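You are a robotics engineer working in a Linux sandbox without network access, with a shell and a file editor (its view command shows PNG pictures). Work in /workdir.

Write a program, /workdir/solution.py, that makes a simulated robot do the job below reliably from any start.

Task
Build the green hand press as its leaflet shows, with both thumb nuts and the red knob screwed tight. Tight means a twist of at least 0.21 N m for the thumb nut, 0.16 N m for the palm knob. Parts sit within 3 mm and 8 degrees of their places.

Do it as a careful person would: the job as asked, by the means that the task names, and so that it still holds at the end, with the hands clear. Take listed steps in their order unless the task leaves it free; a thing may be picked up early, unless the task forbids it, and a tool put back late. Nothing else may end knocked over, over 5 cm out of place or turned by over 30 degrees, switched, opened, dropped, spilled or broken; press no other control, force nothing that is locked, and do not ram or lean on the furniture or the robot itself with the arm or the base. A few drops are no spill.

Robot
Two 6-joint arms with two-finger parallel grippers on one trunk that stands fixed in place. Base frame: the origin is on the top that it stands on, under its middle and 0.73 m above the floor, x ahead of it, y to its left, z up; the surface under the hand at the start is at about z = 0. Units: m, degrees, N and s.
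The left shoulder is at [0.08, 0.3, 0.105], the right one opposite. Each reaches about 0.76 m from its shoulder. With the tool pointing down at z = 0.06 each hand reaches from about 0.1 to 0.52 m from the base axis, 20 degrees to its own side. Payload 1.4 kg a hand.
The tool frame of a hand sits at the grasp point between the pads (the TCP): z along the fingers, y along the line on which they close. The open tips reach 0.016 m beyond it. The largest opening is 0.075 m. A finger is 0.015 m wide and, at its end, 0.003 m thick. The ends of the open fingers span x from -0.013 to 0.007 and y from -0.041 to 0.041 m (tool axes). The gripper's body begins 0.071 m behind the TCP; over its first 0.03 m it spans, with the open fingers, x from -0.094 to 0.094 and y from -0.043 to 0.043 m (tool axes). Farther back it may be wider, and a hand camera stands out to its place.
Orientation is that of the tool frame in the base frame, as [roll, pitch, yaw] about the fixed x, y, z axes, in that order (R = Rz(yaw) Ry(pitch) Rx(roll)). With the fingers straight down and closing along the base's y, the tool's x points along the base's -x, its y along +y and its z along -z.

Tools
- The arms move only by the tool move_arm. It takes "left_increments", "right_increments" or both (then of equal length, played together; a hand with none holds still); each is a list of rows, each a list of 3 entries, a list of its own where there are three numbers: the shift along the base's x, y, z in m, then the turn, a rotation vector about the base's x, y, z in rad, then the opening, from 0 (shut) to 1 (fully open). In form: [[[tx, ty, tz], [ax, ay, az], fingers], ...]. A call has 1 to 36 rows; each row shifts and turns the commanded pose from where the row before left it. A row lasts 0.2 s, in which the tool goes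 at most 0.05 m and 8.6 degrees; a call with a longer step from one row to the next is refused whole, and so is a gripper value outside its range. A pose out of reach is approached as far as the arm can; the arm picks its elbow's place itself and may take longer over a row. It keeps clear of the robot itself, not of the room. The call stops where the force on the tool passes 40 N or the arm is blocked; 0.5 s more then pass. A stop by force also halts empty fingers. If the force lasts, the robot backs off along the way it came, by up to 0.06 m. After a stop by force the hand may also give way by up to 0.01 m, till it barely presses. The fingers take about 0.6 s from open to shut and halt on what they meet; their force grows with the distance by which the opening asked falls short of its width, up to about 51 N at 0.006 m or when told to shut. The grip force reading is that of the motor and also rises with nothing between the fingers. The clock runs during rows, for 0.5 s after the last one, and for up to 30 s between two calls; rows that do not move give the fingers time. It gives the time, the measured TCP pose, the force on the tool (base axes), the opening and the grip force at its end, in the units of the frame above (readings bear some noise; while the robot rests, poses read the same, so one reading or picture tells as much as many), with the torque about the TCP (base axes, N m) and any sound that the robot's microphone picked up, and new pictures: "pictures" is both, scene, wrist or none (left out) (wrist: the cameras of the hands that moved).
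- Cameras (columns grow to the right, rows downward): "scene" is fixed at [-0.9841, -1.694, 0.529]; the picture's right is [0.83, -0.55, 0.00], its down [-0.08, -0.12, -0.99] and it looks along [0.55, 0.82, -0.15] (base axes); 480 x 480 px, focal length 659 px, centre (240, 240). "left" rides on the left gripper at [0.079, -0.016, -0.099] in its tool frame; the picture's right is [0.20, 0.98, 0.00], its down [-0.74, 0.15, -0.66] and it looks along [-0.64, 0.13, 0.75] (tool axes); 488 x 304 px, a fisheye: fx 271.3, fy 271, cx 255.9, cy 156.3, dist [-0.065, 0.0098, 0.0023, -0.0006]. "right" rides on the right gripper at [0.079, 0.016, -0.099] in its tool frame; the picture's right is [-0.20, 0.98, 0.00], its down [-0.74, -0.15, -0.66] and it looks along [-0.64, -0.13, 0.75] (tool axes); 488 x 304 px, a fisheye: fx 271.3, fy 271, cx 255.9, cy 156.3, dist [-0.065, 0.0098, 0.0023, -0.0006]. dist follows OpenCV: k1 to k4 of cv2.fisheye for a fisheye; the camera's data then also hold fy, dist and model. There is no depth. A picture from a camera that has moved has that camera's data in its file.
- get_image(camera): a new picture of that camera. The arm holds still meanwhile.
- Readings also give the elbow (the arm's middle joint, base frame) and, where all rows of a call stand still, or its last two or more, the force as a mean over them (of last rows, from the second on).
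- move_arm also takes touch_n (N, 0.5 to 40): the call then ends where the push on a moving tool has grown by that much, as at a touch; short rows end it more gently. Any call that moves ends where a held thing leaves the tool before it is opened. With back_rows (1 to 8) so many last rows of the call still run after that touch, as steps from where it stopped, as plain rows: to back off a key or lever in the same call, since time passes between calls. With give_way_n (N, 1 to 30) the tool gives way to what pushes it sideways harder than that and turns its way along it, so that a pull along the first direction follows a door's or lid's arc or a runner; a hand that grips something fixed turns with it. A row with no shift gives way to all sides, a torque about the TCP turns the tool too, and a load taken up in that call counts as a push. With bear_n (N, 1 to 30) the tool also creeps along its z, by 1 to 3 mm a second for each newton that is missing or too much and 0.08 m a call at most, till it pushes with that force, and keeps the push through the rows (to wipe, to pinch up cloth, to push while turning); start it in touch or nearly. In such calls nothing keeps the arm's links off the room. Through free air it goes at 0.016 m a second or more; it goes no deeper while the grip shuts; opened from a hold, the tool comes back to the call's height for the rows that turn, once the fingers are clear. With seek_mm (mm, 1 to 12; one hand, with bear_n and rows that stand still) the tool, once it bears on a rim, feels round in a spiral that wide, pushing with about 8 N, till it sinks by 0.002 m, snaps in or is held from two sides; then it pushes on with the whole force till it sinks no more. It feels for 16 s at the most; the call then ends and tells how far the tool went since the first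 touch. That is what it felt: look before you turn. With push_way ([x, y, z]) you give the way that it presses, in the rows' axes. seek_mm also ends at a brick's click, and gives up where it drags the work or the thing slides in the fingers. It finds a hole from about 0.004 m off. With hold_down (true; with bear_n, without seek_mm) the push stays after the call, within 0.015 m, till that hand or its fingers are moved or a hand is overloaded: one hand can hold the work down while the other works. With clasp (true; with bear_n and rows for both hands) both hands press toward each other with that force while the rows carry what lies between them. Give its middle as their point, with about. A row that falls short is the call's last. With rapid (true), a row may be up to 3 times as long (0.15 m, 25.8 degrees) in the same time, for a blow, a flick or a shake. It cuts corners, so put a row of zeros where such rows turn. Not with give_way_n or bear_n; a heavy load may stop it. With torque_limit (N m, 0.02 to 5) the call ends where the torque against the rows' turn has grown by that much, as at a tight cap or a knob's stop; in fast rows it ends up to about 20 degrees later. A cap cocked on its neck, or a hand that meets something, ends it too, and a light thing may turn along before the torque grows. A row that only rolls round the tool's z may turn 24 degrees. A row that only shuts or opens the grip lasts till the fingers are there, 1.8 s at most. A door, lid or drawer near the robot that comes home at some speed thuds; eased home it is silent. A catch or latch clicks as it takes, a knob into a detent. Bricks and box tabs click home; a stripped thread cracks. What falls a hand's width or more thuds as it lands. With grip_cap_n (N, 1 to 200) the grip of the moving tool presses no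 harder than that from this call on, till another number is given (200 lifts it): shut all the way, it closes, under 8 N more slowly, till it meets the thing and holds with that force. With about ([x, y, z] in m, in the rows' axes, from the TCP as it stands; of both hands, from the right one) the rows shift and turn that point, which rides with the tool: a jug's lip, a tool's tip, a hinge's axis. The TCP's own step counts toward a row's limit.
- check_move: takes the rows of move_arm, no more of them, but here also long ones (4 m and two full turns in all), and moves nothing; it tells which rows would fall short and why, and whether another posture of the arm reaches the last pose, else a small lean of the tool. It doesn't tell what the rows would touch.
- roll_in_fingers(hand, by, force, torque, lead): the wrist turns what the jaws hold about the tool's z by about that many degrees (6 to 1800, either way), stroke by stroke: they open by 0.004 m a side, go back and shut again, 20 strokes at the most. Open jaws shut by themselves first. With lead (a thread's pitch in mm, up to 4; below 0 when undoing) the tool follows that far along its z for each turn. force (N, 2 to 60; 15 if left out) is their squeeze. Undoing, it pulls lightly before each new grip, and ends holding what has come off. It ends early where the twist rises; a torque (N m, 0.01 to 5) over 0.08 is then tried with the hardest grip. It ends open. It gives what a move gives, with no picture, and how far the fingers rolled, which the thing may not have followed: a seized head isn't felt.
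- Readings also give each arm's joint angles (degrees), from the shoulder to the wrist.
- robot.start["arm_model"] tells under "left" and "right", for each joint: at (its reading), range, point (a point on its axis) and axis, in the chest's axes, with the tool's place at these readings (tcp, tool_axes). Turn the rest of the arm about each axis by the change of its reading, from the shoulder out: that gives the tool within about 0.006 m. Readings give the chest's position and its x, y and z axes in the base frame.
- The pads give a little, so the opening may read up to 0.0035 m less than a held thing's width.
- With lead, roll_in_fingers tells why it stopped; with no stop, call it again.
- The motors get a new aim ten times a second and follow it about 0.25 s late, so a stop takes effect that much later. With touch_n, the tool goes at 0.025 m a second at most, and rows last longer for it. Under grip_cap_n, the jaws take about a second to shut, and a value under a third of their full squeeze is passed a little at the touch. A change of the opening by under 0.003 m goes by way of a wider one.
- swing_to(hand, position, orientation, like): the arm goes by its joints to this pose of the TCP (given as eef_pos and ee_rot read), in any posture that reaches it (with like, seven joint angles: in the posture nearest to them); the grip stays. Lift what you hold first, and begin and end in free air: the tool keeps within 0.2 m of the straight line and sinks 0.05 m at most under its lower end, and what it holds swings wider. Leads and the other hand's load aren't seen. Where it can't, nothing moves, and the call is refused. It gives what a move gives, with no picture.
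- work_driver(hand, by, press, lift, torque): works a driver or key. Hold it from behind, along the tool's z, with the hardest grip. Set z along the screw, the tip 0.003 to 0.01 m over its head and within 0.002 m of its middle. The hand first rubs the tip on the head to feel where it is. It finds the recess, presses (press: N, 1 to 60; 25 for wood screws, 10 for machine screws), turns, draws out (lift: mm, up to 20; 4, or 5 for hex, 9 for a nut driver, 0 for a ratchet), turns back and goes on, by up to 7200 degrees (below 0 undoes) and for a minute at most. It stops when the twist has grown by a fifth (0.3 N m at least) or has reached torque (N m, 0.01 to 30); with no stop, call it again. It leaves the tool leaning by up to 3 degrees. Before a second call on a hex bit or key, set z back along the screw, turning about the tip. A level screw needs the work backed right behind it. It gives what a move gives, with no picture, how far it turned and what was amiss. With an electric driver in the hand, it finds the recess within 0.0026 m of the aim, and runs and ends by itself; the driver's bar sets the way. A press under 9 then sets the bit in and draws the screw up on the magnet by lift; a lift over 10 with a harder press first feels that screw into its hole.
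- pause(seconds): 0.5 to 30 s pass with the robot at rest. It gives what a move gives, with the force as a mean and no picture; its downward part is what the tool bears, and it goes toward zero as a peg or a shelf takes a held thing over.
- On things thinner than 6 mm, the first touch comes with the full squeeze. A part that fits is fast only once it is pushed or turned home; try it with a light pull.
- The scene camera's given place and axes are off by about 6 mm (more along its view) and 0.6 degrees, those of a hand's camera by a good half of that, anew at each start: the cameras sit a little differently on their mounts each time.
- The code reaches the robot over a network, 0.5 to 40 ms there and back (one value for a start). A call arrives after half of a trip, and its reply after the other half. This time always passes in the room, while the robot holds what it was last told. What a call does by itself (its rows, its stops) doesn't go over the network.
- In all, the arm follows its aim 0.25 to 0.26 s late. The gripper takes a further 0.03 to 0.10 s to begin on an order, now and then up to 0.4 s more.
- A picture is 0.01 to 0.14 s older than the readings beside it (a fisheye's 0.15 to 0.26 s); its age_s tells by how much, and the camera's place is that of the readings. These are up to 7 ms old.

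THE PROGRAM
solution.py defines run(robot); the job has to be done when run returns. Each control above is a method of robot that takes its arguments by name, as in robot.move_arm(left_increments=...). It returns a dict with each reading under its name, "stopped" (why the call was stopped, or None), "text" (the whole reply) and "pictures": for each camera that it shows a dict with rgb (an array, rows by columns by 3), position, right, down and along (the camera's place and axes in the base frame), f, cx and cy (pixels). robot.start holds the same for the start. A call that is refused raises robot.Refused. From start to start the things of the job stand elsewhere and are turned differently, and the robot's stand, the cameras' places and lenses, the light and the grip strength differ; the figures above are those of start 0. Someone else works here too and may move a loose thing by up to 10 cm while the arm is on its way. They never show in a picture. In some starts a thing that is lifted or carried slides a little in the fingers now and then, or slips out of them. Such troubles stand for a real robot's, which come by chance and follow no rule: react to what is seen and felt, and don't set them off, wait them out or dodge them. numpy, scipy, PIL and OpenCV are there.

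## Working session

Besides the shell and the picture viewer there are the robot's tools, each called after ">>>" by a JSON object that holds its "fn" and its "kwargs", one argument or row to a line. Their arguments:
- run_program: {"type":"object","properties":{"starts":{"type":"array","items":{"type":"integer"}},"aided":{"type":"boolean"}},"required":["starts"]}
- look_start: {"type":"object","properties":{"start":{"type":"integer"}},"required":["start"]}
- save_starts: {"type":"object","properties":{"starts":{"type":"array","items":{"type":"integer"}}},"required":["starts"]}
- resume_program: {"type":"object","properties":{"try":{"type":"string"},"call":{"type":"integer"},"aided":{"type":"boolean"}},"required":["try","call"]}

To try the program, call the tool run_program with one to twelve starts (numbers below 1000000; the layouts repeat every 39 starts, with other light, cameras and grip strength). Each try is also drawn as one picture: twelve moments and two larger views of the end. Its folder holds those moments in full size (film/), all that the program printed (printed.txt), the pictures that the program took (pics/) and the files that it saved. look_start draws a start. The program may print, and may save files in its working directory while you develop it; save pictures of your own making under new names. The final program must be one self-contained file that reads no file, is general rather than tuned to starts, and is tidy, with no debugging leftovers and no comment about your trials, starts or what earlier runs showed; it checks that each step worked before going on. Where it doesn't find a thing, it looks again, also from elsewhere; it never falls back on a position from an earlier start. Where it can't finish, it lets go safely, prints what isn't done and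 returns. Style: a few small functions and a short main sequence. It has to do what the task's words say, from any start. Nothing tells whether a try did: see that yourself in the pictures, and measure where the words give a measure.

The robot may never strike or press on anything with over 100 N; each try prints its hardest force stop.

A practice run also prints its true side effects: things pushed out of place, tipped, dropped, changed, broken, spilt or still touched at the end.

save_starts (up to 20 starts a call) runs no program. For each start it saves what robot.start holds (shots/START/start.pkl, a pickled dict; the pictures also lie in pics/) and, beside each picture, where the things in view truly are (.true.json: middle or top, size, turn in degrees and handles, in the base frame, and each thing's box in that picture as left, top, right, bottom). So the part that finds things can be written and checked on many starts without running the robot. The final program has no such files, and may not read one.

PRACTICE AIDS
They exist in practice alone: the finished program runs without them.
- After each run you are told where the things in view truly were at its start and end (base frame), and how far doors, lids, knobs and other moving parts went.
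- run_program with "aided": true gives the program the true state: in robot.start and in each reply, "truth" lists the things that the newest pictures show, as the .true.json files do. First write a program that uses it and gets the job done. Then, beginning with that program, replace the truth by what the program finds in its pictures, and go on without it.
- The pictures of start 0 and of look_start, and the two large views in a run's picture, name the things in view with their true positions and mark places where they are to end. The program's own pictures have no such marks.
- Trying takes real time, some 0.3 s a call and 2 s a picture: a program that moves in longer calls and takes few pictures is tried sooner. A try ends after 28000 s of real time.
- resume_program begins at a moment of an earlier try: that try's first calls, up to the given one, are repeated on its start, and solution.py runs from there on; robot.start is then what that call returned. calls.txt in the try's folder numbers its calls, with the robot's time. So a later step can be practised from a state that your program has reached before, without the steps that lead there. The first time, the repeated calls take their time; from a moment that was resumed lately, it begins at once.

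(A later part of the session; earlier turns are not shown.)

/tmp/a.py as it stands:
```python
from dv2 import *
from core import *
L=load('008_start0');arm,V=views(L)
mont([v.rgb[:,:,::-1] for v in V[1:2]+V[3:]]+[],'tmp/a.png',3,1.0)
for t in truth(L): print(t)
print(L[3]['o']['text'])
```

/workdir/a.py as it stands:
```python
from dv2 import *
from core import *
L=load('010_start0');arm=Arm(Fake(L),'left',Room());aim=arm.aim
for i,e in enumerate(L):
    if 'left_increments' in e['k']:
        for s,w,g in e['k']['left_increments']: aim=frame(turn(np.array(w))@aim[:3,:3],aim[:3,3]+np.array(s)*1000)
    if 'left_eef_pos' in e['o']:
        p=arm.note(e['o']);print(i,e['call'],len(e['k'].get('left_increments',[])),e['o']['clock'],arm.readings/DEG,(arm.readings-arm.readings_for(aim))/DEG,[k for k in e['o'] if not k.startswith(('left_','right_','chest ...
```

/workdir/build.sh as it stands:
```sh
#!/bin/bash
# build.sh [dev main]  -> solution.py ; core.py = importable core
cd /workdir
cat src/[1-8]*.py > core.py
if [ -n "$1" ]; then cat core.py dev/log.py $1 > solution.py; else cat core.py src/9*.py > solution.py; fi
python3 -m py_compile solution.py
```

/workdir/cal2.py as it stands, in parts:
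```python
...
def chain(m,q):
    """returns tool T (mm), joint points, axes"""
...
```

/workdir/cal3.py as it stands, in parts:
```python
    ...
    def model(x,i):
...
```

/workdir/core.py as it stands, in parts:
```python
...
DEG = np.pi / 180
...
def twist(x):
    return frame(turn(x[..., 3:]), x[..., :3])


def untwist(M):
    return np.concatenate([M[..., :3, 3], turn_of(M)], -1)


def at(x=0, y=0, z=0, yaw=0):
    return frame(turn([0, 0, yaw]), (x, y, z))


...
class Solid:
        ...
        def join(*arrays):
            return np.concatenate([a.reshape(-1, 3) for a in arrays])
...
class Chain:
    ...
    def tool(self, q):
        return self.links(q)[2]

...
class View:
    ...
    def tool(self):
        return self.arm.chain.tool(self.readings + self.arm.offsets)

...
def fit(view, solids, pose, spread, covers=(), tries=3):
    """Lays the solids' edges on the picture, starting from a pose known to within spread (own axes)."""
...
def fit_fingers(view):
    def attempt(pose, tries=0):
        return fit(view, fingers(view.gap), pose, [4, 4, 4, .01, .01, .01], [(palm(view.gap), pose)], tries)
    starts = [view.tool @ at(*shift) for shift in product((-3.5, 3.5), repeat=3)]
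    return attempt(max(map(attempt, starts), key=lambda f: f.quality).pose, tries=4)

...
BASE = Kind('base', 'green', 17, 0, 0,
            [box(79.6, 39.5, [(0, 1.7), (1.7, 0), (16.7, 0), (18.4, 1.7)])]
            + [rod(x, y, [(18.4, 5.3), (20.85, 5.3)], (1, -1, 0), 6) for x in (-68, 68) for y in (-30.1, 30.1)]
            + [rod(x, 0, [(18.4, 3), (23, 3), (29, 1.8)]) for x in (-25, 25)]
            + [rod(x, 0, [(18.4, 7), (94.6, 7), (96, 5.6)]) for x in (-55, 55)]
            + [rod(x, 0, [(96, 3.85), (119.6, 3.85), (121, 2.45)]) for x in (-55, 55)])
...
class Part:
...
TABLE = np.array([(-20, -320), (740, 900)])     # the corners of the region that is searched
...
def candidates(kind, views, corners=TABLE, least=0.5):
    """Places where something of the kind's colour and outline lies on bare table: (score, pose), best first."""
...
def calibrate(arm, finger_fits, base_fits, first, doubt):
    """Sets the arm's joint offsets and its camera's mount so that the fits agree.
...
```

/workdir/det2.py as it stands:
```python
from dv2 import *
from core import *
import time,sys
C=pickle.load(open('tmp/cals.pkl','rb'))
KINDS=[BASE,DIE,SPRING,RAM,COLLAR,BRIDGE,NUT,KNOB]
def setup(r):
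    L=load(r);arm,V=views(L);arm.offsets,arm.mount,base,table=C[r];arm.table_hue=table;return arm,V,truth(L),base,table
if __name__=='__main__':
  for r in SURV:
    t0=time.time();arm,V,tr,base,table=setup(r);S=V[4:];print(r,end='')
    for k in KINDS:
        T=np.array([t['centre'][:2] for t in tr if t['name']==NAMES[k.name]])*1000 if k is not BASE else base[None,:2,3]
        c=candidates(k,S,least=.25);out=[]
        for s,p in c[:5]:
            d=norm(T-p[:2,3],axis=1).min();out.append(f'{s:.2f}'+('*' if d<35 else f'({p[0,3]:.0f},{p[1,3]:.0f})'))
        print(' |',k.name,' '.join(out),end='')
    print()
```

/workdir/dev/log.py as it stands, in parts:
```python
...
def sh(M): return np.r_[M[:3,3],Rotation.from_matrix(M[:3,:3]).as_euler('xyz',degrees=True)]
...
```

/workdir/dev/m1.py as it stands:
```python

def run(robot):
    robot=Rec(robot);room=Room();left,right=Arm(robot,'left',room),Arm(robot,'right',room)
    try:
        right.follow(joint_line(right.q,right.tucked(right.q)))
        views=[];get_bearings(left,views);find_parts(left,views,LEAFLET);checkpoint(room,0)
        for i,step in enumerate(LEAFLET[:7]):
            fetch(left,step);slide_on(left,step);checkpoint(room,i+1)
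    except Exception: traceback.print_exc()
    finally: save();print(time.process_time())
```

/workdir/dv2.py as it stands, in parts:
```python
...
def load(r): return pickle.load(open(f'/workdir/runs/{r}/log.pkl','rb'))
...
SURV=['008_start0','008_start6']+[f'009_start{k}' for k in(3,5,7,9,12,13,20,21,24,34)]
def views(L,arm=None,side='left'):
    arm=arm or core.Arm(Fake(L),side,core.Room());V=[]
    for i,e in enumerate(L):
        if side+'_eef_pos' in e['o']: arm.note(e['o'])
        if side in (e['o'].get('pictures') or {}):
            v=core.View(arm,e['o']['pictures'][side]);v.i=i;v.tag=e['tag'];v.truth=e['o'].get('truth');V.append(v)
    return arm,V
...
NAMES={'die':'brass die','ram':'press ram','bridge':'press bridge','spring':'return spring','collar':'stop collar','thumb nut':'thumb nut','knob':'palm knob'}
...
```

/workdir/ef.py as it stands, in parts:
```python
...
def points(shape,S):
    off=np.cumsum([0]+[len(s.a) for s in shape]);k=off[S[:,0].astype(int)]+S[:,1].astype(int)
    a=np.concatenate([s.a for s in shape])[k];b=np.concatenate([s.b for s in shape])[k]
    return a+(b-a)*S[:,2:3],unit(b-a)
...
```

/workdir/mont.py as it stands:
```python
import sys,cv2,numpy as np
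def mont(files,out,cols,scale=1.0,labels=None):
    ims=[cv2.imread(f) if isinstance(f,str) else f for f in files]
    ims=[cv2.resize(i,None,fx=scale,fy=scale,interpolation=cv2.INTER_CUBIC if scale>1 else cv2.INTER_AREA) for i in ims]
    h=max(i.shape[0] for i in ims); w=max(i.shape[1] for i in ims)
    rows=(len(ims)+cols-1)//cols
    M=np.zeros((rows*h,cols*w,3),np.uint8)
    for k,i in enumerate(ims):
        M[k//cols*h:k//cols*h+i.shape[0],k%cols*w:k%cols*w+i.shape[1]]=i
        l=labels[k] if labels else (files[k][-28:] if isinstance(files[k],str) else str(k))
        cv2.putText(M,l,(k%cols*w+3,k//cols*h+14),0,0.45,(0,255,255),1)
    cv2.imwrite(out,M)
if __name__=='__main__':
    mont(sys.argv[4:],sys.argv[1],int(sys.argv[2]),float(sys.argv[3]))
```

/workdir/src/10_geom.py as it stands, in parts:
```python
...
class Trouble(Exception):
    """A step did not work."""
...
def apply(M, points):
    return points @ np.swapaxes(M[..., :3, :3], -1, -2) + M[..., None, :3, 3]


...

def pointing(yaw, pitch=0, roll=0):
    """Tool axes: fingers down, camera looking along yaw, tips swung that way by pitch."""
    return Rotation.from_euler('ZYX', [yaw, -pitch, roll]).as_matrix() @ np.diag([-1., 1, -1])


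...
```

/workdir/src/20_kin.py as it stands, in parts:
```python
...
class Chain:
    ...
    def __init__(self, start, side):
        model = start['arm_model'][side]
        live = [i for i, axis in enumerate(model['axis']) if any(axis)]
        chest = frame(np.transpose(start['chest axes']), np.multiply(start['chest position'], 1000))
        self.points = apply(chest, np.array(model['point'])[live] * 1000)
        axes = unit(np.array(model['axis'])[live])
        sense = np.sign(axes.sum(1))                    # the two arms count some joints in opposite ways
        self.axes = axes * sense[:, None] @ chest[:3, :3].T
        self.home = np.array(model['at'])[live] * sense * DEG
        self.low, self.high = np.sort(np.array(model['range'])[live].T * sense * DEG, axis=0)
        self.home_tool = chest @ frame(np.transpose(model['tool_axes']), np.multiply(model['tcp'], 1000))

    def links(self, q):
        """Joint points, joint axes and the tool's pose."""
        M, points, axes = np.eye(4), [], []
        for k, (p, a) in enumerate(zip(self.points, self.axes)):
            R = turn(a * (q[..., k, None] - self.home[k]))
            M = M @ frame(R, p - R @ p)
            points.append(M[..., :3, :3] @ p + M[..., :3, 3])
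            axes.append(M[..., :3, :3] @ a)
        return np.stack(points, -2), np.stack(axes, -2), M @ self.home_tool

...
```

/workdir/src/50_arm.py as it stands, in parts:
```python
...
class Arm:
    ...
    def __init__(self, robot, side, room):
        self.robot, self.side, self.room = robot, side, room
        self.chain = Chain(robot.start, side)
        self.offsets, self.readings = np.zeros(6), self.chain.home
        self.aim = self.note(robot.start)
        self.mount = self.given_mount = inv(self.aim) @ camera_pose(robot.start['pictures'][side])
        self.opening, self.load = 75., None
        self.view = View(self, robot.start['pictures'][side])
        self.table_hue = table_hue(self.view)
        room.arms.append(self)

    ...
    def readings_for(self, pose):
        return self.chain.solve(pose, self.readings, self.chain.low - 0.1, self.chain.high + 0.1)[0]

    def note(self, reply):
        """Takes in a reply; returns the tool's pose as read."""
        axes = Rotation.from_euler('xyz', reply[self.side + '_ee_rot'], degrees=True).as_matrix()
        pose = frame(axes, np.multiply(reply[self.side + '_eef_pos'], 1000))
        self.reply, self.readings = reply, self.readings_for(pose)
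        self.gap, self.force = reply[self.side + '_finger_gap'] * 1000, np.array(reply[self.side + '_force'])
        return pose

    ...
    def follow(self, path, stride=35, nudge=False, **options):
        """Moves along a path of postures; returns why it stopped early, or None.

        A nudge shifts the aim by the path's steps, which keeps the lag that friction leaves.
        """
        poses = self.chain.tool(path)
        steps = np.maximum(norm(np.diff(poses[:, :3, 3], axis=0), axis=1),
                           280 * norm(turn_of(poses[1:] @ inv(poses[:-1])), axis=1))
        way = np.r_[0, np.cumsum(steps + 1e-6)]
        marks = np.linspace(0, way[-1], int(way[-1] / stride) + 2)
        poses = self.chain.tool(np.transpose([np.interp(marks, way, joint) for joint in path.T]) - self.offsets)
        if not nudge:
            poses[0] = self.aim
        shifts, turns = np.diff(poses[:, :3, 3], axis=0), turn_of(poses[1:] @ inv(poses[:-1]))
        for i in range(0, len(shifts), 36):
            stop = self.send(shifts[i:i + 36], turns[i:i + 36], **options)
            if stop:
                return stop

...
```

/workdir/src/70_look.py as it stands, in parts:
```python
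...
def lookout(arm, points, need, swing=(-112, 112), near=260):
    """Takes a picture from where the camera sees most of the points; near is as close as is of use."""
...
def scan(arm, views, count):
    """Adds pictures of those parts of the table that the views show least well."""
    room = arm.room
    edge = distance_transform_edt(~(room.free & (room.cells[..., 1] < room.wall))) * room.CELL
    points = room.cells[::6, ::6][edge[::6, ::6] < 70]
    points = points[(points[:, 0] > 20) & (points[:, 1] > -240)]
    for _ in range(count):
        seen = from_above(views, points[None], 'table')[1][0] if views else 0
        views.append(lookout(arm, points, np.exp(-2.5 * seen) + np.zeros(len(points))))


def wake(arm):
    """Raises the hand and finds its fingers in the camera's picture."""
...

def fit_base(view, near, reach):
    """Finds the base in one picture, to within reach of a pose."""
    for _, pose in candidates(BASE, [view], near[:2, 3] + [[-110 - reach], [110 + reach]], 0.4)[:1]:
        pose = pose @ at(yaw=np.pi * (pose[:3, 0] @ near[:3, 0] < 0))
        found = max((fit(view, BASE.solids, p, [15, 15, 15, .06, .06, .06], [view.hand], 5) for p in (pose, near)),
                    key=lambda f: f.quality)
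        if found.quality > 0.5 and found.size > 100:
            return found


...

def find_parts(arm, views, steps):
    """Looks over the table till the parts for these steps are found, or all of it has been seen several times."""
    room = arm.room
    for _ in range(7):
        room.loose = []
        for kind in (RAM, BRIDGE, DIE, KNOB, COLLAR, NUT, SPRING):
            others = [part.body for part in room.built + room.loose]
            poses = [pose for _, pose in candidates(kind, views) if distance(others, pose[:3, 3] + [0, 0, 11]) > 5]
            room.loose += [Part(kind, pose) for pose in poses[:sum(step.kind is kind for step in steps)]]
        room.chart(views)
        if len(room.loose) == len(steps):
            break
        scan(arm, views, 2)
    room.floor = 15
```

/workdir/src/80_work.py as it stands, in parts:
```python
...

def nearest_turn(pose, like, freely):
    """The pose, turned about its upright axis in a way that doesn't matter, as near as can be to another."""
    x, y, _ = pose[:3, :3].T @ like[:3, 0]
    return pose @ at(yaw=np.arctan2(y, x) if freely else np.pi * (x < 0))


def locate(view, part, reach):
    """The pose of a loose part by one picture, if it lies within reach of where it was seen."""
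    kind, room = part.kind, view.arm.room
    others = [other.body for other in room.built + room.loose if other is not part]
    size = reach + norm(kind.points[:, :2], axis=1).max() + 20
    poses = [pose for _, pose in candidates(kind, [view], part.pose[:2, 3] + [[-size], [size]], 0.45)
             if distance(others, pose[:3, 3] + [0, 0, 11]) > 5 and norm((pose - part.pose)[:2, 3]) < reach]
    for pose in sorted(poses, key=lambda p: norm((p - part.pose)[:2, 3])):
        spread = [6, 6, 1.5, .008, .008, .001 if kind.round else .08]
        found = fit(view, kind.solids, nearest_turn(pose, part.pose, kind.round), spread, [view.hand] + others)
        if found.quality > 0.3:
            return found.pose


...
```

```bash
cd /workdir; export OMP_NUM_THREADS=1; python3 - <<'E'
s=open('src/20_kin.py').read()
s=s.replace('''        self.home = np.array(model['at'])[live] * sense * DEG
''','''        self.live, self.scale = live, sense * DEG
        self.home = self.posture(model['at'])
''').replace("np.array(model['range'])[live].T * sense * DEG","np.array(model['range'])[live].T * self.scale").replace('''    def links(self, q):''','''    def posture(self, degrees):
        return np.array(degrees)[self.live] * self.scale

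    def links(self, q):''')
open('src/20_kin.py','w').write(s)
s=open('src/50_arm.py').read()
s=s.replace("        self.reply, self.readings = reply, self.readings_for(pose)\n","        self.readings = self.chain.posture(reply[self.side + '_joint angles'])\n        self.readings = self.readings_for(pose)         # the pose is read more finely than the joints\n")
s=s.replace("self.offsets, self.readings = np.zeros(6), self.chain.home","self.offsets = np.zeros(6)").replace("280 * norm","320 * norm")
open('src/50_arm.py','w').write(s)
E
./build.sh dev/m1.py; python3 a.py | tail -4
cat > show.py <<'E'
# show.py run [name filter] [first last]  -> tmp/a.png of fits
import sys
from dv2 import *
r=sys.argv[1];L=load(r);F=pickle.load(open(f'runs/{r}/fits.pkl','rb'))
lo,hi=int(sys.argv[2]),int(sys.argv[3]);z=float(sys.argv[4]) if len(sys.argv)>4 else 2;cols=int(sys.argv[5]) if len(sys.argv)>5 else 3
ims=[];lab=[]
for i,e in enumerate(L):
    if lo<=i<=hi and e['call']=='get_image':
        p=list(e['o']['pictures'].values())[0];im=cv2.resize(cv2.convertScaleAbs(p['rgb'][:,:,::-1],alpha=1.25),None,fx=z,fy=z,interpolation=cv2.INTER_CUBIC)
        fs={f[1]:f for f in sorted(F,key=lambda f:f[2]) if f[0]==i}
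        for k,f in enumerate(fs.values()):
            for u in f[3]: cv2.circle(im,tuple(((u+.5)*z*16-8).astype(int)),12,[(255,0,255),(255,255,0),(0,0,255)][k%3],-1,cv2.LINE_AA,4)
        if z>1.2: im=im[:int(230*z),int(130*z):int(390*z)]
        ims.append(im);lab.append(f'{i} '+' '.join(f'{f[1]} {f[2]:.2f}' for f in fs.values()))
mont(ims,'tmp/a.png',cols,1,lab)
E
```

```text
14 pause 0 18.9 [ -68.84    9.31   90.38   73.31  122.33 -102.48] [-0.24 -0.18 -0.17 -0.04 -0.81  0.68] []
16 move_arm 28 25.5 [-46.42  -9.36 101.09  76.74  76.33  65.35] [ 0.24  0.4  -0.55 -0.05  0.84 -2.06] ["left joints allow a turn about the tool's z of"]
17 move_arm 3 26.6 [-48.15  -4.72 107.66  73.79  62.41  72.13] [ 0.49 -0.19 -0.25  0.9   1.47 -1.26] ["left joints allow a turn about the tool's z of"]
18 pause 0 27.6 [-48.37  -4.71 107.8   73.33  61.69  72.81] [ 0.27 -0.19 -0.11  0.44  0.75 -0.58] []
```

>>> {"fn": "run_program", "kwargs": {
  "starts": [0]
}}

```text
start 0: the program ran to its end; ended at 124 s after 69 calls; force stops 0; side effects: none; picture: runs/011_start0/film.png
truly, at the start (base frame, m): brass die middle [0.153, 0.435, 0.008], turned 164.0 degrees; press ram middle [0.458, 0.271, 0.045], turned -135.0 degrees; press bridge middle [0.276, 0.117, 0.006], turned 113.0 degrees; return spring middle [0.346, 0.337, 0.025], turned -163.0 degrees; stop collar middle [0.358, 0.431, 0.006], turned -30.0 degrees; return spring middle [0.234, 0.295, 0.025], turned -34.0 degrees; stop collar middle [0.169, 0.057, 0.006], turned -99.0 degrees; thumb nut middle [0.4, -0.001, 0.007], turned 97.0 degrees; thumb nut middle [0.182, 0.202, 0.007], turned 47.0 degrees; palm knob middle [0.334, -0.071, 0.015], turned 162.0 degrees; separator drum middle [0.455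, -0.254, 0.031], turned -86.0 degrees; orange rotor middle [0.273, -0.262, 0.013], turned -70.0 degrees; rotor nut middle [0.243, -0.357, 0.007], turned 90.0 degrees; catch cup middle [0.468, -0.482, 0.028], turned 90.0 degrees; hand press leaflet middle [0.632, 0.188, 0.133], turned -90.0 degrees; gate rest middle [0.238, -0.452, 0.007], turned 0.0 degrees
truly, at the end (base frame, m): brass die middle [0.153, 0.435, 0.008], turned 164.0 degrees; press ram middle [0.458, 0.271, 0.045], turned -135.0 degrees; press bridge middle [0.276, 0.117, 0.006], turned 113.0 degrees; return spring middle [0.346, 0.337, 0.025], turned -163.0 degrees; stop collar middle [0.358, 0.431, 0.006], turned -30.0 degrees; return spring middle [0.234, 0.295, 0.025], turned -34.0 degrees; stop collar middle [0.169, 0.057, 0.006], turned -99.0 degrees; thumb nut middle [0.4, -0.001, 0.007], turned 97.0 degrees; thumb nut middle [0.182, 0.202, 0.007], turned 47.0 degrees; palm knob middle [0.334, -0.071, 0.015], turned 162.0 degrees; orange rotor middle [0.273, -0.262, 0.013], turned -70.0 degrees; rotor nut middle [0.243, -0.357, 0.007], turned 90.0 degrees; hand press leaflet middle [0.632, 0.188, 0.133], turned -90.0 degrees; gate rest middle [0.238, -0.452, 0.007], turned 0.0 degrees; separator drum middle [0.455, -0.254, 0.031], turned -86.0 degrees; catch cup middle [0.468, -0.482, 0.028], turned 90.0 degrees
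Traceback (most recent call last):
  File "solution.py", line 1135, in run
    views=[];get_bearings(left,views);find_parts(left,views,LEAFLET);checkpoint(room,0)
             ~~~~~~~~~~~~^^^^^^^^^^^^
  File "solution.py", line 907, in get_bearings
    raise Trouble('the base was not found')
<run_path>.Trouble: the base was not found
13.248940651
```

```bash
cd /workdir; export OMP_NUM_THREADS=1; python3 show.py 011_start0 13 100 0.75 4; cat > a.py <<'E'
from dv2 import *
from core import *
L=load('011_start0');arm,V=views(L);arm.mount=inv(fit_fingers(V[1]).M)
for n in(5,8,11,14): print([(round(s,2),p[:2,3]) for s,p in candidates(BASE,V[4:4+n],least=.3)[:2]])
for v in V[4:]: print(v.readings/DEG,[(round(s,2),p[:2,3]) for s,p in candidates(BASE,[v],np.array([(200,50),(520,350)]),least=.3)[:1]])
E
python3 a.py
```

```text
[(np.float32(0.45), array([355., 200.]))]
[(np.float32(0.43), array([352.5, 197.5]))]
[(np.float32(0.54), array([350. , 197.5]))]
[(np.float32(0.53), array([347.5, 195. ]))]
[ -68.7     9.69   90.32   72.97  122.56 -102.46] [(np.float32(0.79), array([362.5, 207.5]))]
[-48.51  -4.34 107.51  73.54  61.79  72.61] []
[-23.58   9.51  88.4   60.28 129.53 -78.29] [(np.float32(0.64), array([350. , 207.5]))]
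[ -5.75 -25.65 113.31  72.69  74.61  72.15] [(np.float32(0.68), array([332.5, 190. ]))]
[-49.06  16.49  85.34  83.78  41.28 -12.93] []
[-33.02  -7.56 117.34  71.38 136.25 -73.9 ] []
[-73.23   8.46  92.98  37.95  78.08  90.24] []
[-19.58  14.46  95.16  42.83  44.08  47.22] [(np.float32(0.37), array([345. , 192.5]))]
[-24.63  10.75 100.38  54.63 139.36 -45.29] [(np.float32(0.76), array([350., 200.]))]
[ -9.6    1.62 102.19  77.22  52.16  79.  ] []
[-24.59  23.71  62.54  54.93 148.36 -77.16] []
[-75.51   9.24  89.3   60.91  80.8   89.73] []
[-11.31  -2.28  83.02  77.65  87.05  88.44] [(np.float32(0.83), array([340. , 192.5]))]
[-22.87  13.52  96.26  74.33 137.36 -88.8 ] []
```

View /workdir/tmp/a.png

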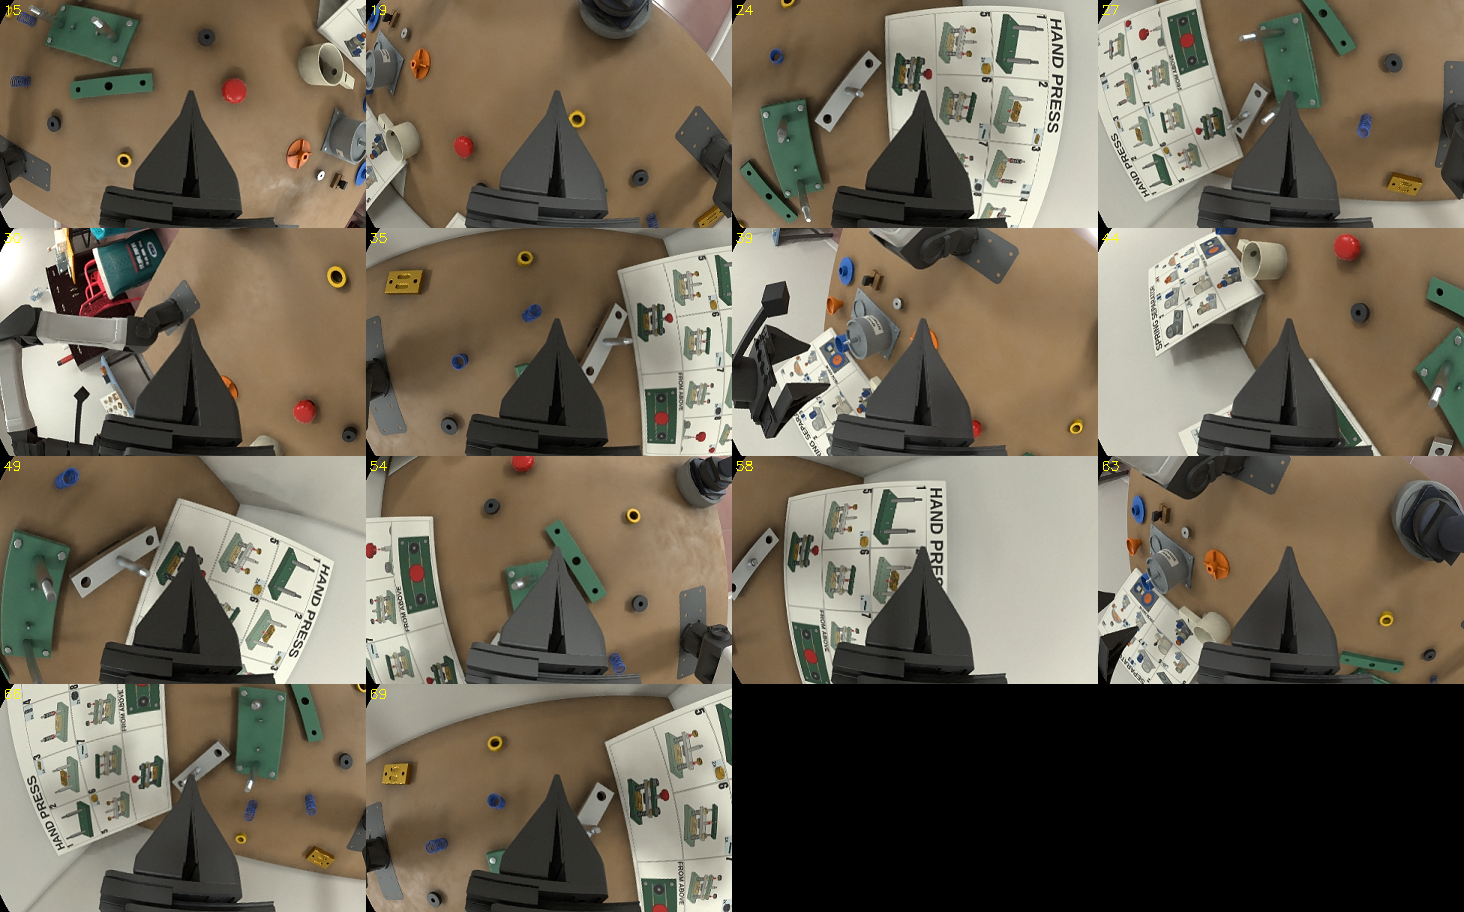

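```bash
cd /workdir; export OMP_NUM_THREADS=1; python3 - <<'E'
s=open('src/70_look.py').read()
a=s.index("def fit_base(");b=s.index("def find_parts")
s=s[:a]+'''def fit_base(view):
    """The base as one picture shows it, if it shows it well."""
    known = [part.pose for part in view.arm.room.built[:1]]
    corners = known[0][:2, 3] + [[-150], [150]] if known else TABLE
    poses = [pose for _, pose in candidates(BASE, [view], corners, 0.45)[:1]] + known
    fits = [fit(view, BASE.solids, nearest_turn(pose, poses[-1], False), [15, 15, 15, .06, .06, .06], [view.hand], 5)
            for pose in poses]
    return sorted((f for f in fits if f.quality > 0.55 and f.size > 130), key=lambda f: f.quality)[-1:]


def get_bearings(arm, views):
    """Finds the base, and calibrates the arm by looking at it from several sides."""
    room, finger_fits, base_fits = arm.room, wake(arm), []
    known = bool(room.built)
    while not room.built:
        if len(views) == 16:
            raise Trouble('the base was not found')
        scan(arm, views, 1)
        base_fits = fit_base(views[-1])
        room.built = [Part(BASE, f.pose) for f in base_fits]
    base = room.built[0]
    for swing in [(-112, -55), (-30, 30), (55, 112), (-75, -15), (15, 75), (-112, 112), (-112, 112)]:
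        views.append(lookout(arm, apply(base.pose, BASE.points[::4]), 1, swing, 220))
        base_fits += fit_base(views[-1])
        if base_fits:
            pose = calibrate(arm, finger_fits, base_fits, base.pose, 3 if known else 100)
            base.pose = base.pose if known else pose
        if len(base_fits) == 6:
            break
    if len(base_fits) < 3:
        raise Trouble('the base could not be measured')


'''+s[b:]
s=s.replace('''    room = arm.room
    for _ in range(7):
        room.loose = []''','''    room = arm.room
    for count in (4, 2, 2, 2, 2, 2):
        scan(arm, views, count)
        room.loose = []''').replace('''            break
        scan(arm, views, 2)
''','''            break
''')
open('src/70_look.py','w').write(s)
s=open('src/80_work.py').read()
a=s.index("def nearest_turn");b=s.index("def locate")
nt=s[a:b];s=s[:a]+s[b:]
open('src/80_work.py','w').write(s)
s=open('src/10_geom.py').read()
s=s.replace("def pointing(",nt+"def pointing(")
open('src/10_geom.py','w').write(s)
E
./build.sh dev/m1.py
```

```text
(no output)
```

>>> {"fn": "run_program", "kwargs": {
  "starts": [0]
}}

```text
start 0: the program ran to its end; ended at 114 s after 72 calls; force stops 0; side effects: none; picture: runs/012_start0/film.png
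truly, at the start (base frame, m): brass die middle [0.153, 0.435, 0.008], turned 164.0 degrees; press ram middle [0.458, 0.271, 0.045], turned -135.0 degrees; press bridge middle [0.276, 0.117, 0.006], turned 113.0 degrees; return spring middle [0.346, 0.337, 0.025], turned -163.0 degrees; stop collar middle [0.358, 0.431, 0.006], turned -30.0 degrees; return spring middle [0.234, 0.295, 0.025], turned -34.0 degrees; stop collar middle [0.169, 0.057, 0.006], turned -99.0 degrees; thumb nut middle [0.4, -0.001, 0.007], turned 97.0 degrees; thumb nut middle [0.182, 0.202, 0.007], turned 47.0 degrees; palm knob middle [0.334, -0.071, 0.015], turned 162.0 degrees; separator drum middle [0.455, -0.254, 0.031], turned -86.0 degrees; orange rotor middle [0.273, -0.262, 0.013], turned -70.0 degrees; rotor nut middle [0.243, -0.357, 0.007], turned 90.0 degrees; catch cup middle [0.468, -0.482, 0.028], turned 90.0 degrees; hand press leaflet middle [0.632, 0.188, 0.133], turned -90.0 degrees; gate rest middle [0.238, -0.452, 0.007], turned 0.0 degrees
truly, at the end (base frame, m): brass die middle [0.239, 0.419, 0.008], turned 136.0 degrees; press ram middle [0.458, 0.271, 0.045], turned -135.0 degrees; press bridge middle [0.276, 0.117, 0.006], turned 113.0 degrees; return spring middle [0.346, 0.337, 0.025], turned -163.0 degrees; return spring middle [0.234, 0.295, 0.025], turned -34.0 degrees; stop collar middle [0.169, 0.057, 0.006], turned -99.0 degrees; thumb nut middle [0.4, -0.001, 0.007], turned 97.0 degrees; thumb nut middle [0.182, 0.202, 0.007], turned 47.0 degrees; palm knob middle [0.334, -0.071, 0.015], turned 162.0 degrees; orange rotor middle [0.273, -0.262, 0.013], turned -70.0 degrees; rotor nut middle [0.243, -0.357, 0.007], turned 90.0 degrees; gate rest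 middle [0.238, -0.452, 0.007], turned 0.0 degrees; separator drum middle [0.455, -0.254, 0.031], turned -86.0 degrees; catch cup middle [0.468, -0.482, 0.028], turned 90.0 degrees; feed hopper middle [0.398, -0.587, 0.023], turned 90.0 degrees; spring separator leaflet middle [0.632, -0.422, 0.133], turned -90.0 degrees
Traceback (most recent call last):
  File "solution.py", line 1136, in run
    fetch(left,step);slide_on(left,step);checkpoint(room,i+1)
    ~~~~~^^^^^^^^^^^
  File "solution.py", line 1019, in fetch
    put_down(arm)
    ~~~~~~~~^^^^^
  File "solution.py", line 1097, in f
    r=g(*a,**k);t=show(r,*a)
  File "solution.py", line 1002, in put_down
    arm.travel(postures[0, best])
    ~~~~~~~~~~^^^^^^^^^^^^^^^^^^^
  File "solution.py", line 769, in travel
    raise Trouble(f'the arm was stopped on its way: {stop}')
<run_path>.Trouble: the arm was stopped on its way: stopped in row 2 (left hand): the held thing left the tool; the commanded pose is now the measured one
19.865540434
```

```bash
cd /workdir; cat $(ls -d runs/* | tail -1)/dev.txt | cut -c1-220
```

```text
[12] lookout
[15]   fit base q0.80 n249 moved [-6.71  2.5   7.02 -0.25 -1.96  0.42]
[15] lookout
[18]   fit base q0.82 n265 moved [-2.01  0.31  2.86  0.48 -2.24  1.2 ]
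[18]   fit base q0.82 n265 moved [-2.11  5.34 -4.04  0.75 -0.32  0.78]
[18] calibrate
[18] lookout
[23]   fit base q0.76 n286 moved [-2.04  0.65 -1.56  2.47  0.42  0.21]
[23]   fit base q0.76 n286 moved [-4.45 10.68 -1.58  2.47  0.42 -0.35]
[23] calibrate
[23] lookout
[26]   fit base q0.80 n249 moved [-0.08  2.05 -0.74 -0.18  0.62 -0.52]
[26]   fit base q0.80 n249 moved [-0.06 -0.45 -0.73 -0.18  0.61  0.1 ]
[26] calibrate
[26]  -> calibrate [-0.    0.5  -1.35 -2.23 -1.1  -1.08] [363.87 184.17   0.     0.     0.    89.51]
[[-4.26 -0.22  1.41  0.36  0.69 -0.31]
 [-0.09 -0.51  2.17  0.07  0.21  0.3 ]
 [ 0.39  1.92 -0.52  0.23  0.41 -0.19]
 [-0.06  0.15 -0.41 -0.03  0.42  0.11]]
[26] lookout
[30]   fit base q0.84 n305 moved [-0.24  2.79  2.3   0.27  0.24 -0.41]
[30]   fit base q0.84 n305 moved [-0.22  0.29  2.32  0.27  0.23  0.08]
[30] calibrate
[30]  -> calibrate [-0.    0.35 -1.01 -2.4  -1.05 -1.02] [363.29 184.51   0.     0.     0.    89.57]
[[-3.83 -0.55  0.83  0.34  0.7  -0.34]
 [ 0.15 -0.66  1.55  0.03  0.22  0.25]
 [ 0.35  1.99 -1.23  0.25  0.35 -0.19]
 [-0.12  0.36 -0.98  0.02  0.35  0.1 ]
 [-0.03  0.18  1.5   0.22  0.24  0.05]]
[30] lookout
[34]   fit base q0.81 n201 moved [-0.04  0.26  0.09  0.11  0.49 -0.51]
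[34]   fit base q0.81 n201 moved [-0.05  0.25  0.07  0.1   0.57 -0.08]
[34] calibrate
[34]  -> calibrate [-0.    0.34 -1.02 -2.39 -1.01 -1.09] [363.39 184.89   0.     0.     0.    89.53]
[[-4.17 -0.7   1.04  0.35  0.67 -0.36]
 [ 0.07 -0.67  1.79  0.03  0.17  0.23]
 [ 0.33  1.89 -1.28  0.18  0.27 -0.19]
 [-0.05  0.26 -1.07 -0.04  0.25  0.12]
 [-0.08  0.2   1.65  0.2   0.18  0.02]
 [-0.01  0.16  0.05  0.05  0.46 -0.04]]
[34] find_parts
[34] lookout
[37] lookout
[41] lookout
[44] lookout
[49]  -> find_parts wall 500.0 ram[472.5 267.5] bridge[292.5 112.5] die[175.  437.5] knob[345. -80.] collar[372.5 430. ] collar[182.5  55. ] thumb nut[415.   -7.5] thumb nut[195. 200.] spring[247.5 297.5] spring[365. 340
[49] choose_grip die die
[49]  -> choose_grip [175.  437.5] merit 12.0 pitch -15 at [-1.62  0.   20.42] q [ 29.97  -3.15 126.1   67.78 100.54 -43.98] direct False
[49] pick die
[54]   fit die q0.83 n142 moved [ 0.56  1.16 -0.55  0.01  0.22 -1.89]
[61]   fit die q0.81 n141 moved [ 1.82 -0.22  0.16  0.    0.16 -1.7 ]
[70] put_down
[72]    stopped: move_arm stopped in row 2 (left hand): the held thing left the tool; the commanded pose is now the measured one
```

```bash
cd /workdir; export OMP_NUM_THREADS=1; cat > tr.py <<'E'
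# tr.py run first last [side]: trace of calls
import sys
from dv2 import *
from core import *
L=load(sys.argv[1]);side=sys.argv[4] if len(sys.argv)>4 else 'left'
for i,e in enumerate(L):
    o=e['o']
    if int(sys.argv[2])<=i<=int(sys.argv[3]) and side+'_eef_pos' in o:
        rows=e['k'].get(side+'_increments',[]);d=np.sum([r[0] for r in rows],0)*1000 if rows else ''
        k={a:b for a,b in e['k'].items() if 'increments' not in a and a not in('pictures','seconds','hand')}
        print(i,e['call'][:5],len(rows),np.round(d,1) if rows else '',k or '',f"t{o['clock']}",np.array(o[side+'_eef_pos'])*1000,o[side+'_ee_rot'],'F',o[side+'_force'],'T',o[side+'_wrist_torque'],f"g{o[side+'_finger_gap']*1000:.1f}/{o[side+'_finger_force']}",(o['stopped'] or '')[:60])
E
python3 tr.py 012_start0 50 80; python3 show.py 012_start0 50 80 2 3; python3 - <<'E'
import cv2,glob
from mont import mont
mont(['tmp/a.png',cv2.resize(cv2.imread('runs/012_start0/film.png'),None,fx=.7,fy=.7)],'tmp/a.png',1)
E
```

```text
50 move_ 2 [0. 0. 0.]  t92.6 [476.6 338.3 244.5] [154.4, -46.6, 97.0] F [-1.3, 1.0, -1.4] T [0.01, -0.02, 0.01] g47.8/0.1 
51 move_ 14 [-269.7   92.1 -138.7]  t96.2 [208.6 433.6 107.6] [173.4, -9.6, 159.8] F [-0.3, 0.5, 0.1] T [0.01, -0.01, 0.0] g47.8/0.1 
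52 move_ 3 [-44.6   1.9 -39.5]  t97.3 [164.  430.1  68.7] [-178.0, -17.7, 164.9] F [0.7, 0.6, 0.1] T [-0.01, 0.0, -0.01] g47.8/0.0 
53 pause 0   t98.3 [163.6 431.1  68.1] [-178.2, -17.7, 165.0] F [-0.3, -0.8, 0.2] T [-0.02, 0.0, 0.01] g47.8/0.0 
55 move_ 1 [-10.2   0.8  -2.5]  t99.2 [153.  430.3  64.1] [-178.6, -17.9, 164.7] F [0.2, -0.3, 0.5] T [-0.06, -0.02, 0.02] g47.8/0.1 
56 move_ 1 [0.4 1.6 1.5]  t100.0 [154.  432.7  64.9] [-178.8, -17.4, 163.6] F [0.6, -0.3, -0.6] T [-0.01, 0.02, -0.02] g47.8/0.1 
57 move_ 1 [-0.6 -0.8  0.7]  t100.7 [154.  432.7  65.5] [-179.0, -17.3, 163.5] F [1.0, 0.3, -0.3] T [-0.01, -0.04, 0.03] g47.8/0.1 
58 move_ 1 [-0.6 -0.8  0.1]  t101.5 [154.2 432.4  65.4] [-178.7, -17.4, 163.3] F [-0.4, 0.5, -1.2] T [-0.01, -0.02, -0.01] g47.8/0.1 
59 move_ 1 [-0.8 -0.5  0.2]  t102.2 [153.3 432.1  66.2] [-178.7, -17.5, 163.4] F [-0.2, -0.1, -1.1] T [-0.02, -0.01, -0.01] g47.8/0.0 
60 pause 0   t103.2 [153.  432.2  66.3] [-178.7, -17.5, 163.5] F [0.1, 0.0, -0.1] T [-0.04, -0.06, 0.0] g47.8/0.1 
62 move_ 1 [  2.   -0.6 -19.8]  t104.2 [151.3 430.7  50.1] [-177.9, -18.1, 163.2] F [-0.2, -0.4, 0.3] T [-0.03, 0.02, -0.02] g47.8/0.0 
63 move_ 1 [  1.7   0.8 -11.6]  t104.9 [154.  432.   37.4] [-178.6, -17.7, 163.4] F [-0.6, 0.5, 0.4] T [-0.01, -0.02, -0.03] g47.8/0.1 
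64 move_ 1 [-1.  -0.5  1.1]  t105.7 [154.3 432.6  37. ] [-179.0, -17.4, 164.1] F [0.6, 0.6, -0.3] T [-0.03, -0.03, -0.01] g47.8/0.1 
65 move_ 1 [-1.3 -1.1  1.5]  t106.4 [154.9 432.   37.4] [-179.2, -17.2, 164.0] F [0.1, 0.9, -0.4] T [0.0, -0.01, 0.03] g47.8/0.1 
66 move_ 1 [-1.9 -0.5  1.1]  t107.1 [152.9 431.4  38.5] [-178.8, -17.5, 164.0] F [-0.3, -0.2, 0.1] T [-0.01, -0.03, -0.03] g47.8/0.2 
67 move_ 1 [ -0.1  -0.  -15.3] {'touch_n': 10} t108.3 [151.  430.   24.7] [-178.1, -18.1, 163.6] F [0.3, -0.2, 0.7] T [-0.01, 0.04, 0.0] g47.8/0.1 
68 move_ 1 [ 1.8  1.4 -1.5] {'touch_n': 10} t109.0 [152.6 431.3  23.2] [-178.5, -17.8, 163.8] F [0.7, 0.1, 1.2] T [-0.03, -0.02, 0.01] g47.8/0.1 
69 move_ 2 [0. 0. 0.]  t110.1 [152.9 431.7  22.9] [-178.7, -17.7, 163.8] F [1.8, -1.0, 3.9] T [0.11, 0.12, -0.01] g35.9/51.0 
70 move_ 2 [ 1.   0.2 44.5]  t111.1 [159.5 435.4  61.9] [-179.9, -16.4, 164.5] F [0.4, -1.1, -3.6] T [0.01, -0.01, 0.03] g35.9/51.2 
71 move_ 6 [ 82.  -32.6  73.9]  t113.3 [236.5 401.  141.1] [168.1, 9.1, 150.4] F [0.0, -0.4, -1.0] T [-0.02, 0.01, 0.01] g0.0/27.4 
72 move_ 15 [ -63.4 -433.4  -61.4]  t114.2 [240.1 392.5 142.2] [169.1, 9.7, 151.1] F [-0.5, 1.0, -0.5] T [-0.08, -0.13, -0.01] g0.0/27.5 stopped in row 2 (left hand): the held thing left the tool; 
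```

View /workdir/tmp/a.png

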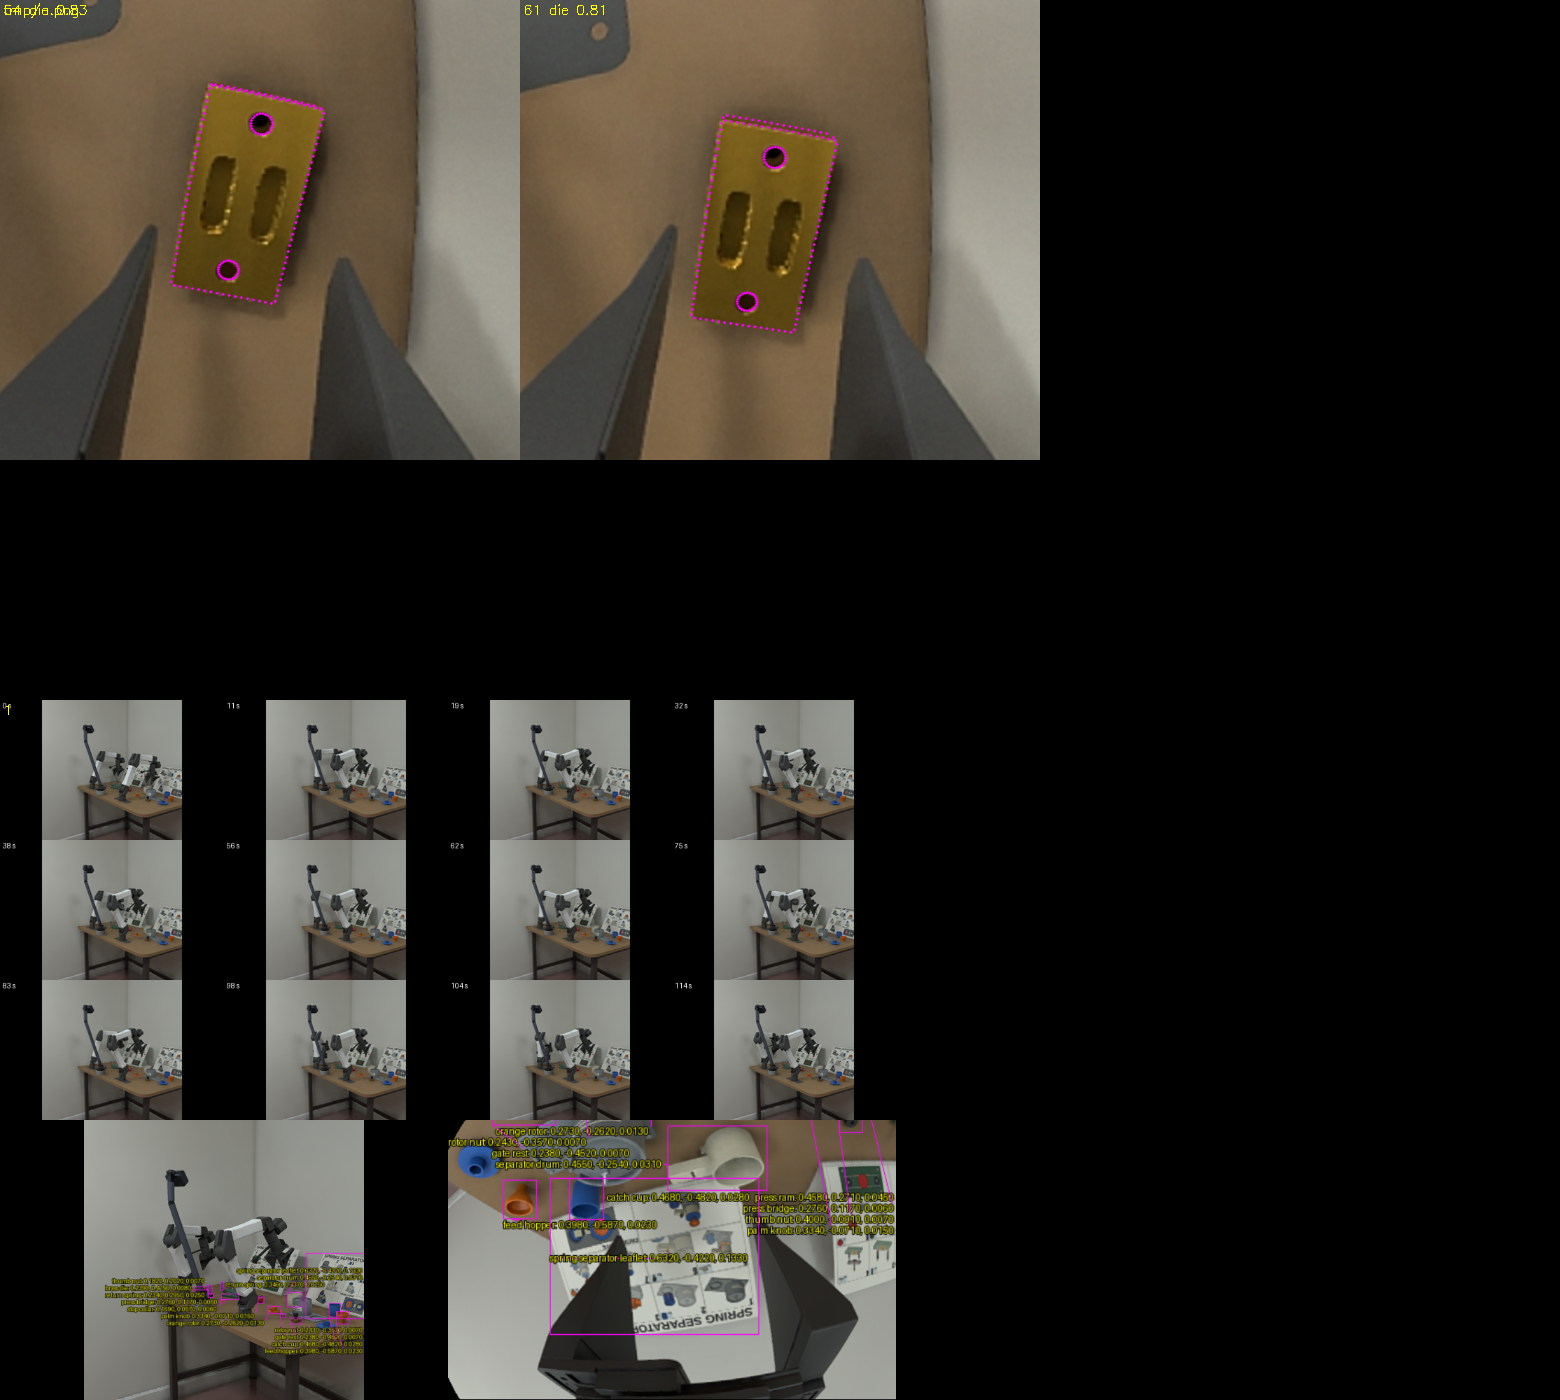

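```bash
cd /workdir; export OMP_NUM_THREADS=1; cat > cal4.py <<'E'
from det2 import *
import core
def cal(arm,finger_fits,base_fits,first,zs):
    def scales(fits, jitter):
        spreads = [inv(f.firmness + 1e-3 * np.eye(6)) + np.diag(np.square(jitter)) for f in fits]
        return inv(np.linalg.cholesky(spreads)), inv([f.M for f in fits])
    hand_scales, hands = scales(finger_fits, [.2, .2, .2, .003, .003, .003])
    base_scales, bases = scales(base_fits, [.8, .8, .8, .004, .004, .004])
    readings = np.array([f.view.readings for f in base_fits])
    spread = np.array([2.5 * DEG] * 6 + [3.5] * 3 + [0.5 * DEG] * 3 + [100, 100, 1,zs])
    def unpack(x):
        x = x * spread
        return x[:6], arm.given_mount @ twist(x[6:12]), at(*first[:2, 3] + x[12:14], x[15], np.arctan2(first[1, 0], first[0, 0]) + x[14])
    def misses(x):
        offsets, mount, base = unpack(x)
        cameras = arm.chain.tool(readings + offsets) @ mount
        return np.r_[x, (hand_scales @ untwist(hands @ inv(mount))[..., None]).ravel(),(base_scales @ untwist(bases @ inv(cameras) @ base)[..., None]).ravel()]
    x = least_squares(misses, np.zeros(16), loss='soft_l1').x
    s=least_squares(misses, x, loss='cauchy', f_scale=2)
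    arm.offsets, arm.mount, base = unpack(s.x)
    return base,s.cost
L=load('012_start0');arm,V=views(L);FF=[fit_fingers(v) for v in V[1:4]];arm.mount=inv(FF[1].M)
arm.offsets=np.array([0,.34,-1,-2.4,-1,-1.1])*DEG;b=at(363.4,184.9,0,np.pi/2);arm.room.built=[Part(BASE,b)]
BF=sum([fit_base(v) for v in V[4:]],[])
for zs in(.01,30):
    base,c=cal(arm,FF,BF,b,zs);print(c,arm.offsets/DEG,sh(base),'shift',(arm.chain.tool(arm.chain.home+arm.offsets)-arm.chain.tool(arm.chain.home))[:3,3]);print(np.array([sh(inv(base)@f.pose) for f in BF]))
for r in SURV:
    arm,V,tr,base,table=setup(r);S=V[4:];d=[]
    for k in KINDS[1:]:
        T=np.array([t['centre'][:2] for t in tr if t['name']==NAMES[k.name]])*1000
        for s,p in candidates(k,S,least=.6)[:len(T)]:
            e=p[:2,3]-T;e=e[norm(e,axis=1).argmin()]
            if norm(e)<45:d.append(e)
    print(r,np.median(d,0),np.std(d,0),'shift',(arm.chain.tool(arm.chain.home+arm.offsets)-arm.chain.tool(arm.chain.home))[:3,3])
E
python3 cal4.py
```

```text
22.575591368440413 [ 0.    0.33 -1.01 -2.4  -1.   -1.08] [363.39 184.9   -0.     0.     0.    89.54] shift [14.02 -2.14  0.41]
[[-4.15 -0.7   1.01  0.34  0.65 -0.35]
 [ 0.06 -0.68  1.74  0.03  0.18  0.23]
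 [ 0.31  1.87 -1.34  0.18  0.29 -0.18]
 [-0.04  0.26 -1.07 -0.05  0.25  0.12]
 [-0.06  0.19  1.66  0.2   0.17  0.02]
 [-0.    0.17  0.05  0.05  0.47 -0.05]]
22.575583414343825 [ 0.    0.33 -1.   -2.41 -1.   -1.08] [363.39 184.9   -0.03   0.     0.    89.54] shift [14.02 -2.14  0.39]
[[-4.15 -0.7   1.01  0.34  0.65 -0.35]
 [ 0.06 -0.68  1.74  0.03  0.18  0.23]
 [ 0.31  1.87 -1.34  0.18  0.29 -0.18]
 [-0.04  0.26 -1.07 -0.05  0.25  0.12]
 [-0.06  0.19  1.66  0.2   0.17  0.02]
 [-0.    0.17  0.05  0.05  0.47 -0.05]]
008_start0 [14.5  0.5] [1.21 2.09] shift [15.18 -0.74 -1.5 ]
008_start6 [-12.   -4.5] [1.88 2.6 ] shift [-11.83  -6.02   5.43]
009_start3 [10.5 -4. ] [1.06 2.6 ] shift [ 6.89 -5.98 -0.56]
009_start5 [ 2.5  -5.25] [1.64 1.89] shift [ 2.3  -1.42 -1.22]
009_start7 [-3.75  2.  ] [1.76 1.75] shift [-4.1   0.97  1.73]
009_start9 [5.5 5. ] [8.72 4.89] shift [0.83 7.76 1.9 ]
009_start12 [-16.5    2.25] [1.17 1.46] shift [-20.75   6.46   3.15]
009_start13 [-12.5  -1.5] [1.89 0.75] shift [-13.59  -0.66   1.97]
009_start20 [6.25 5.25] [1.29 2.37] shift [2.65 5.4  1.75]
009_start21 [ 6. -1.] [1.08 2.56] shift [4.94 0.5  1.39]
009_start24 [10.25 -0.25] [1.58 3.  ] shift [ 7.26 -1.6   1.56]
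009_start34 [-3.5 -1.5] [3.14 3.43] shift [-7.22 -3.34 -0.96]
```

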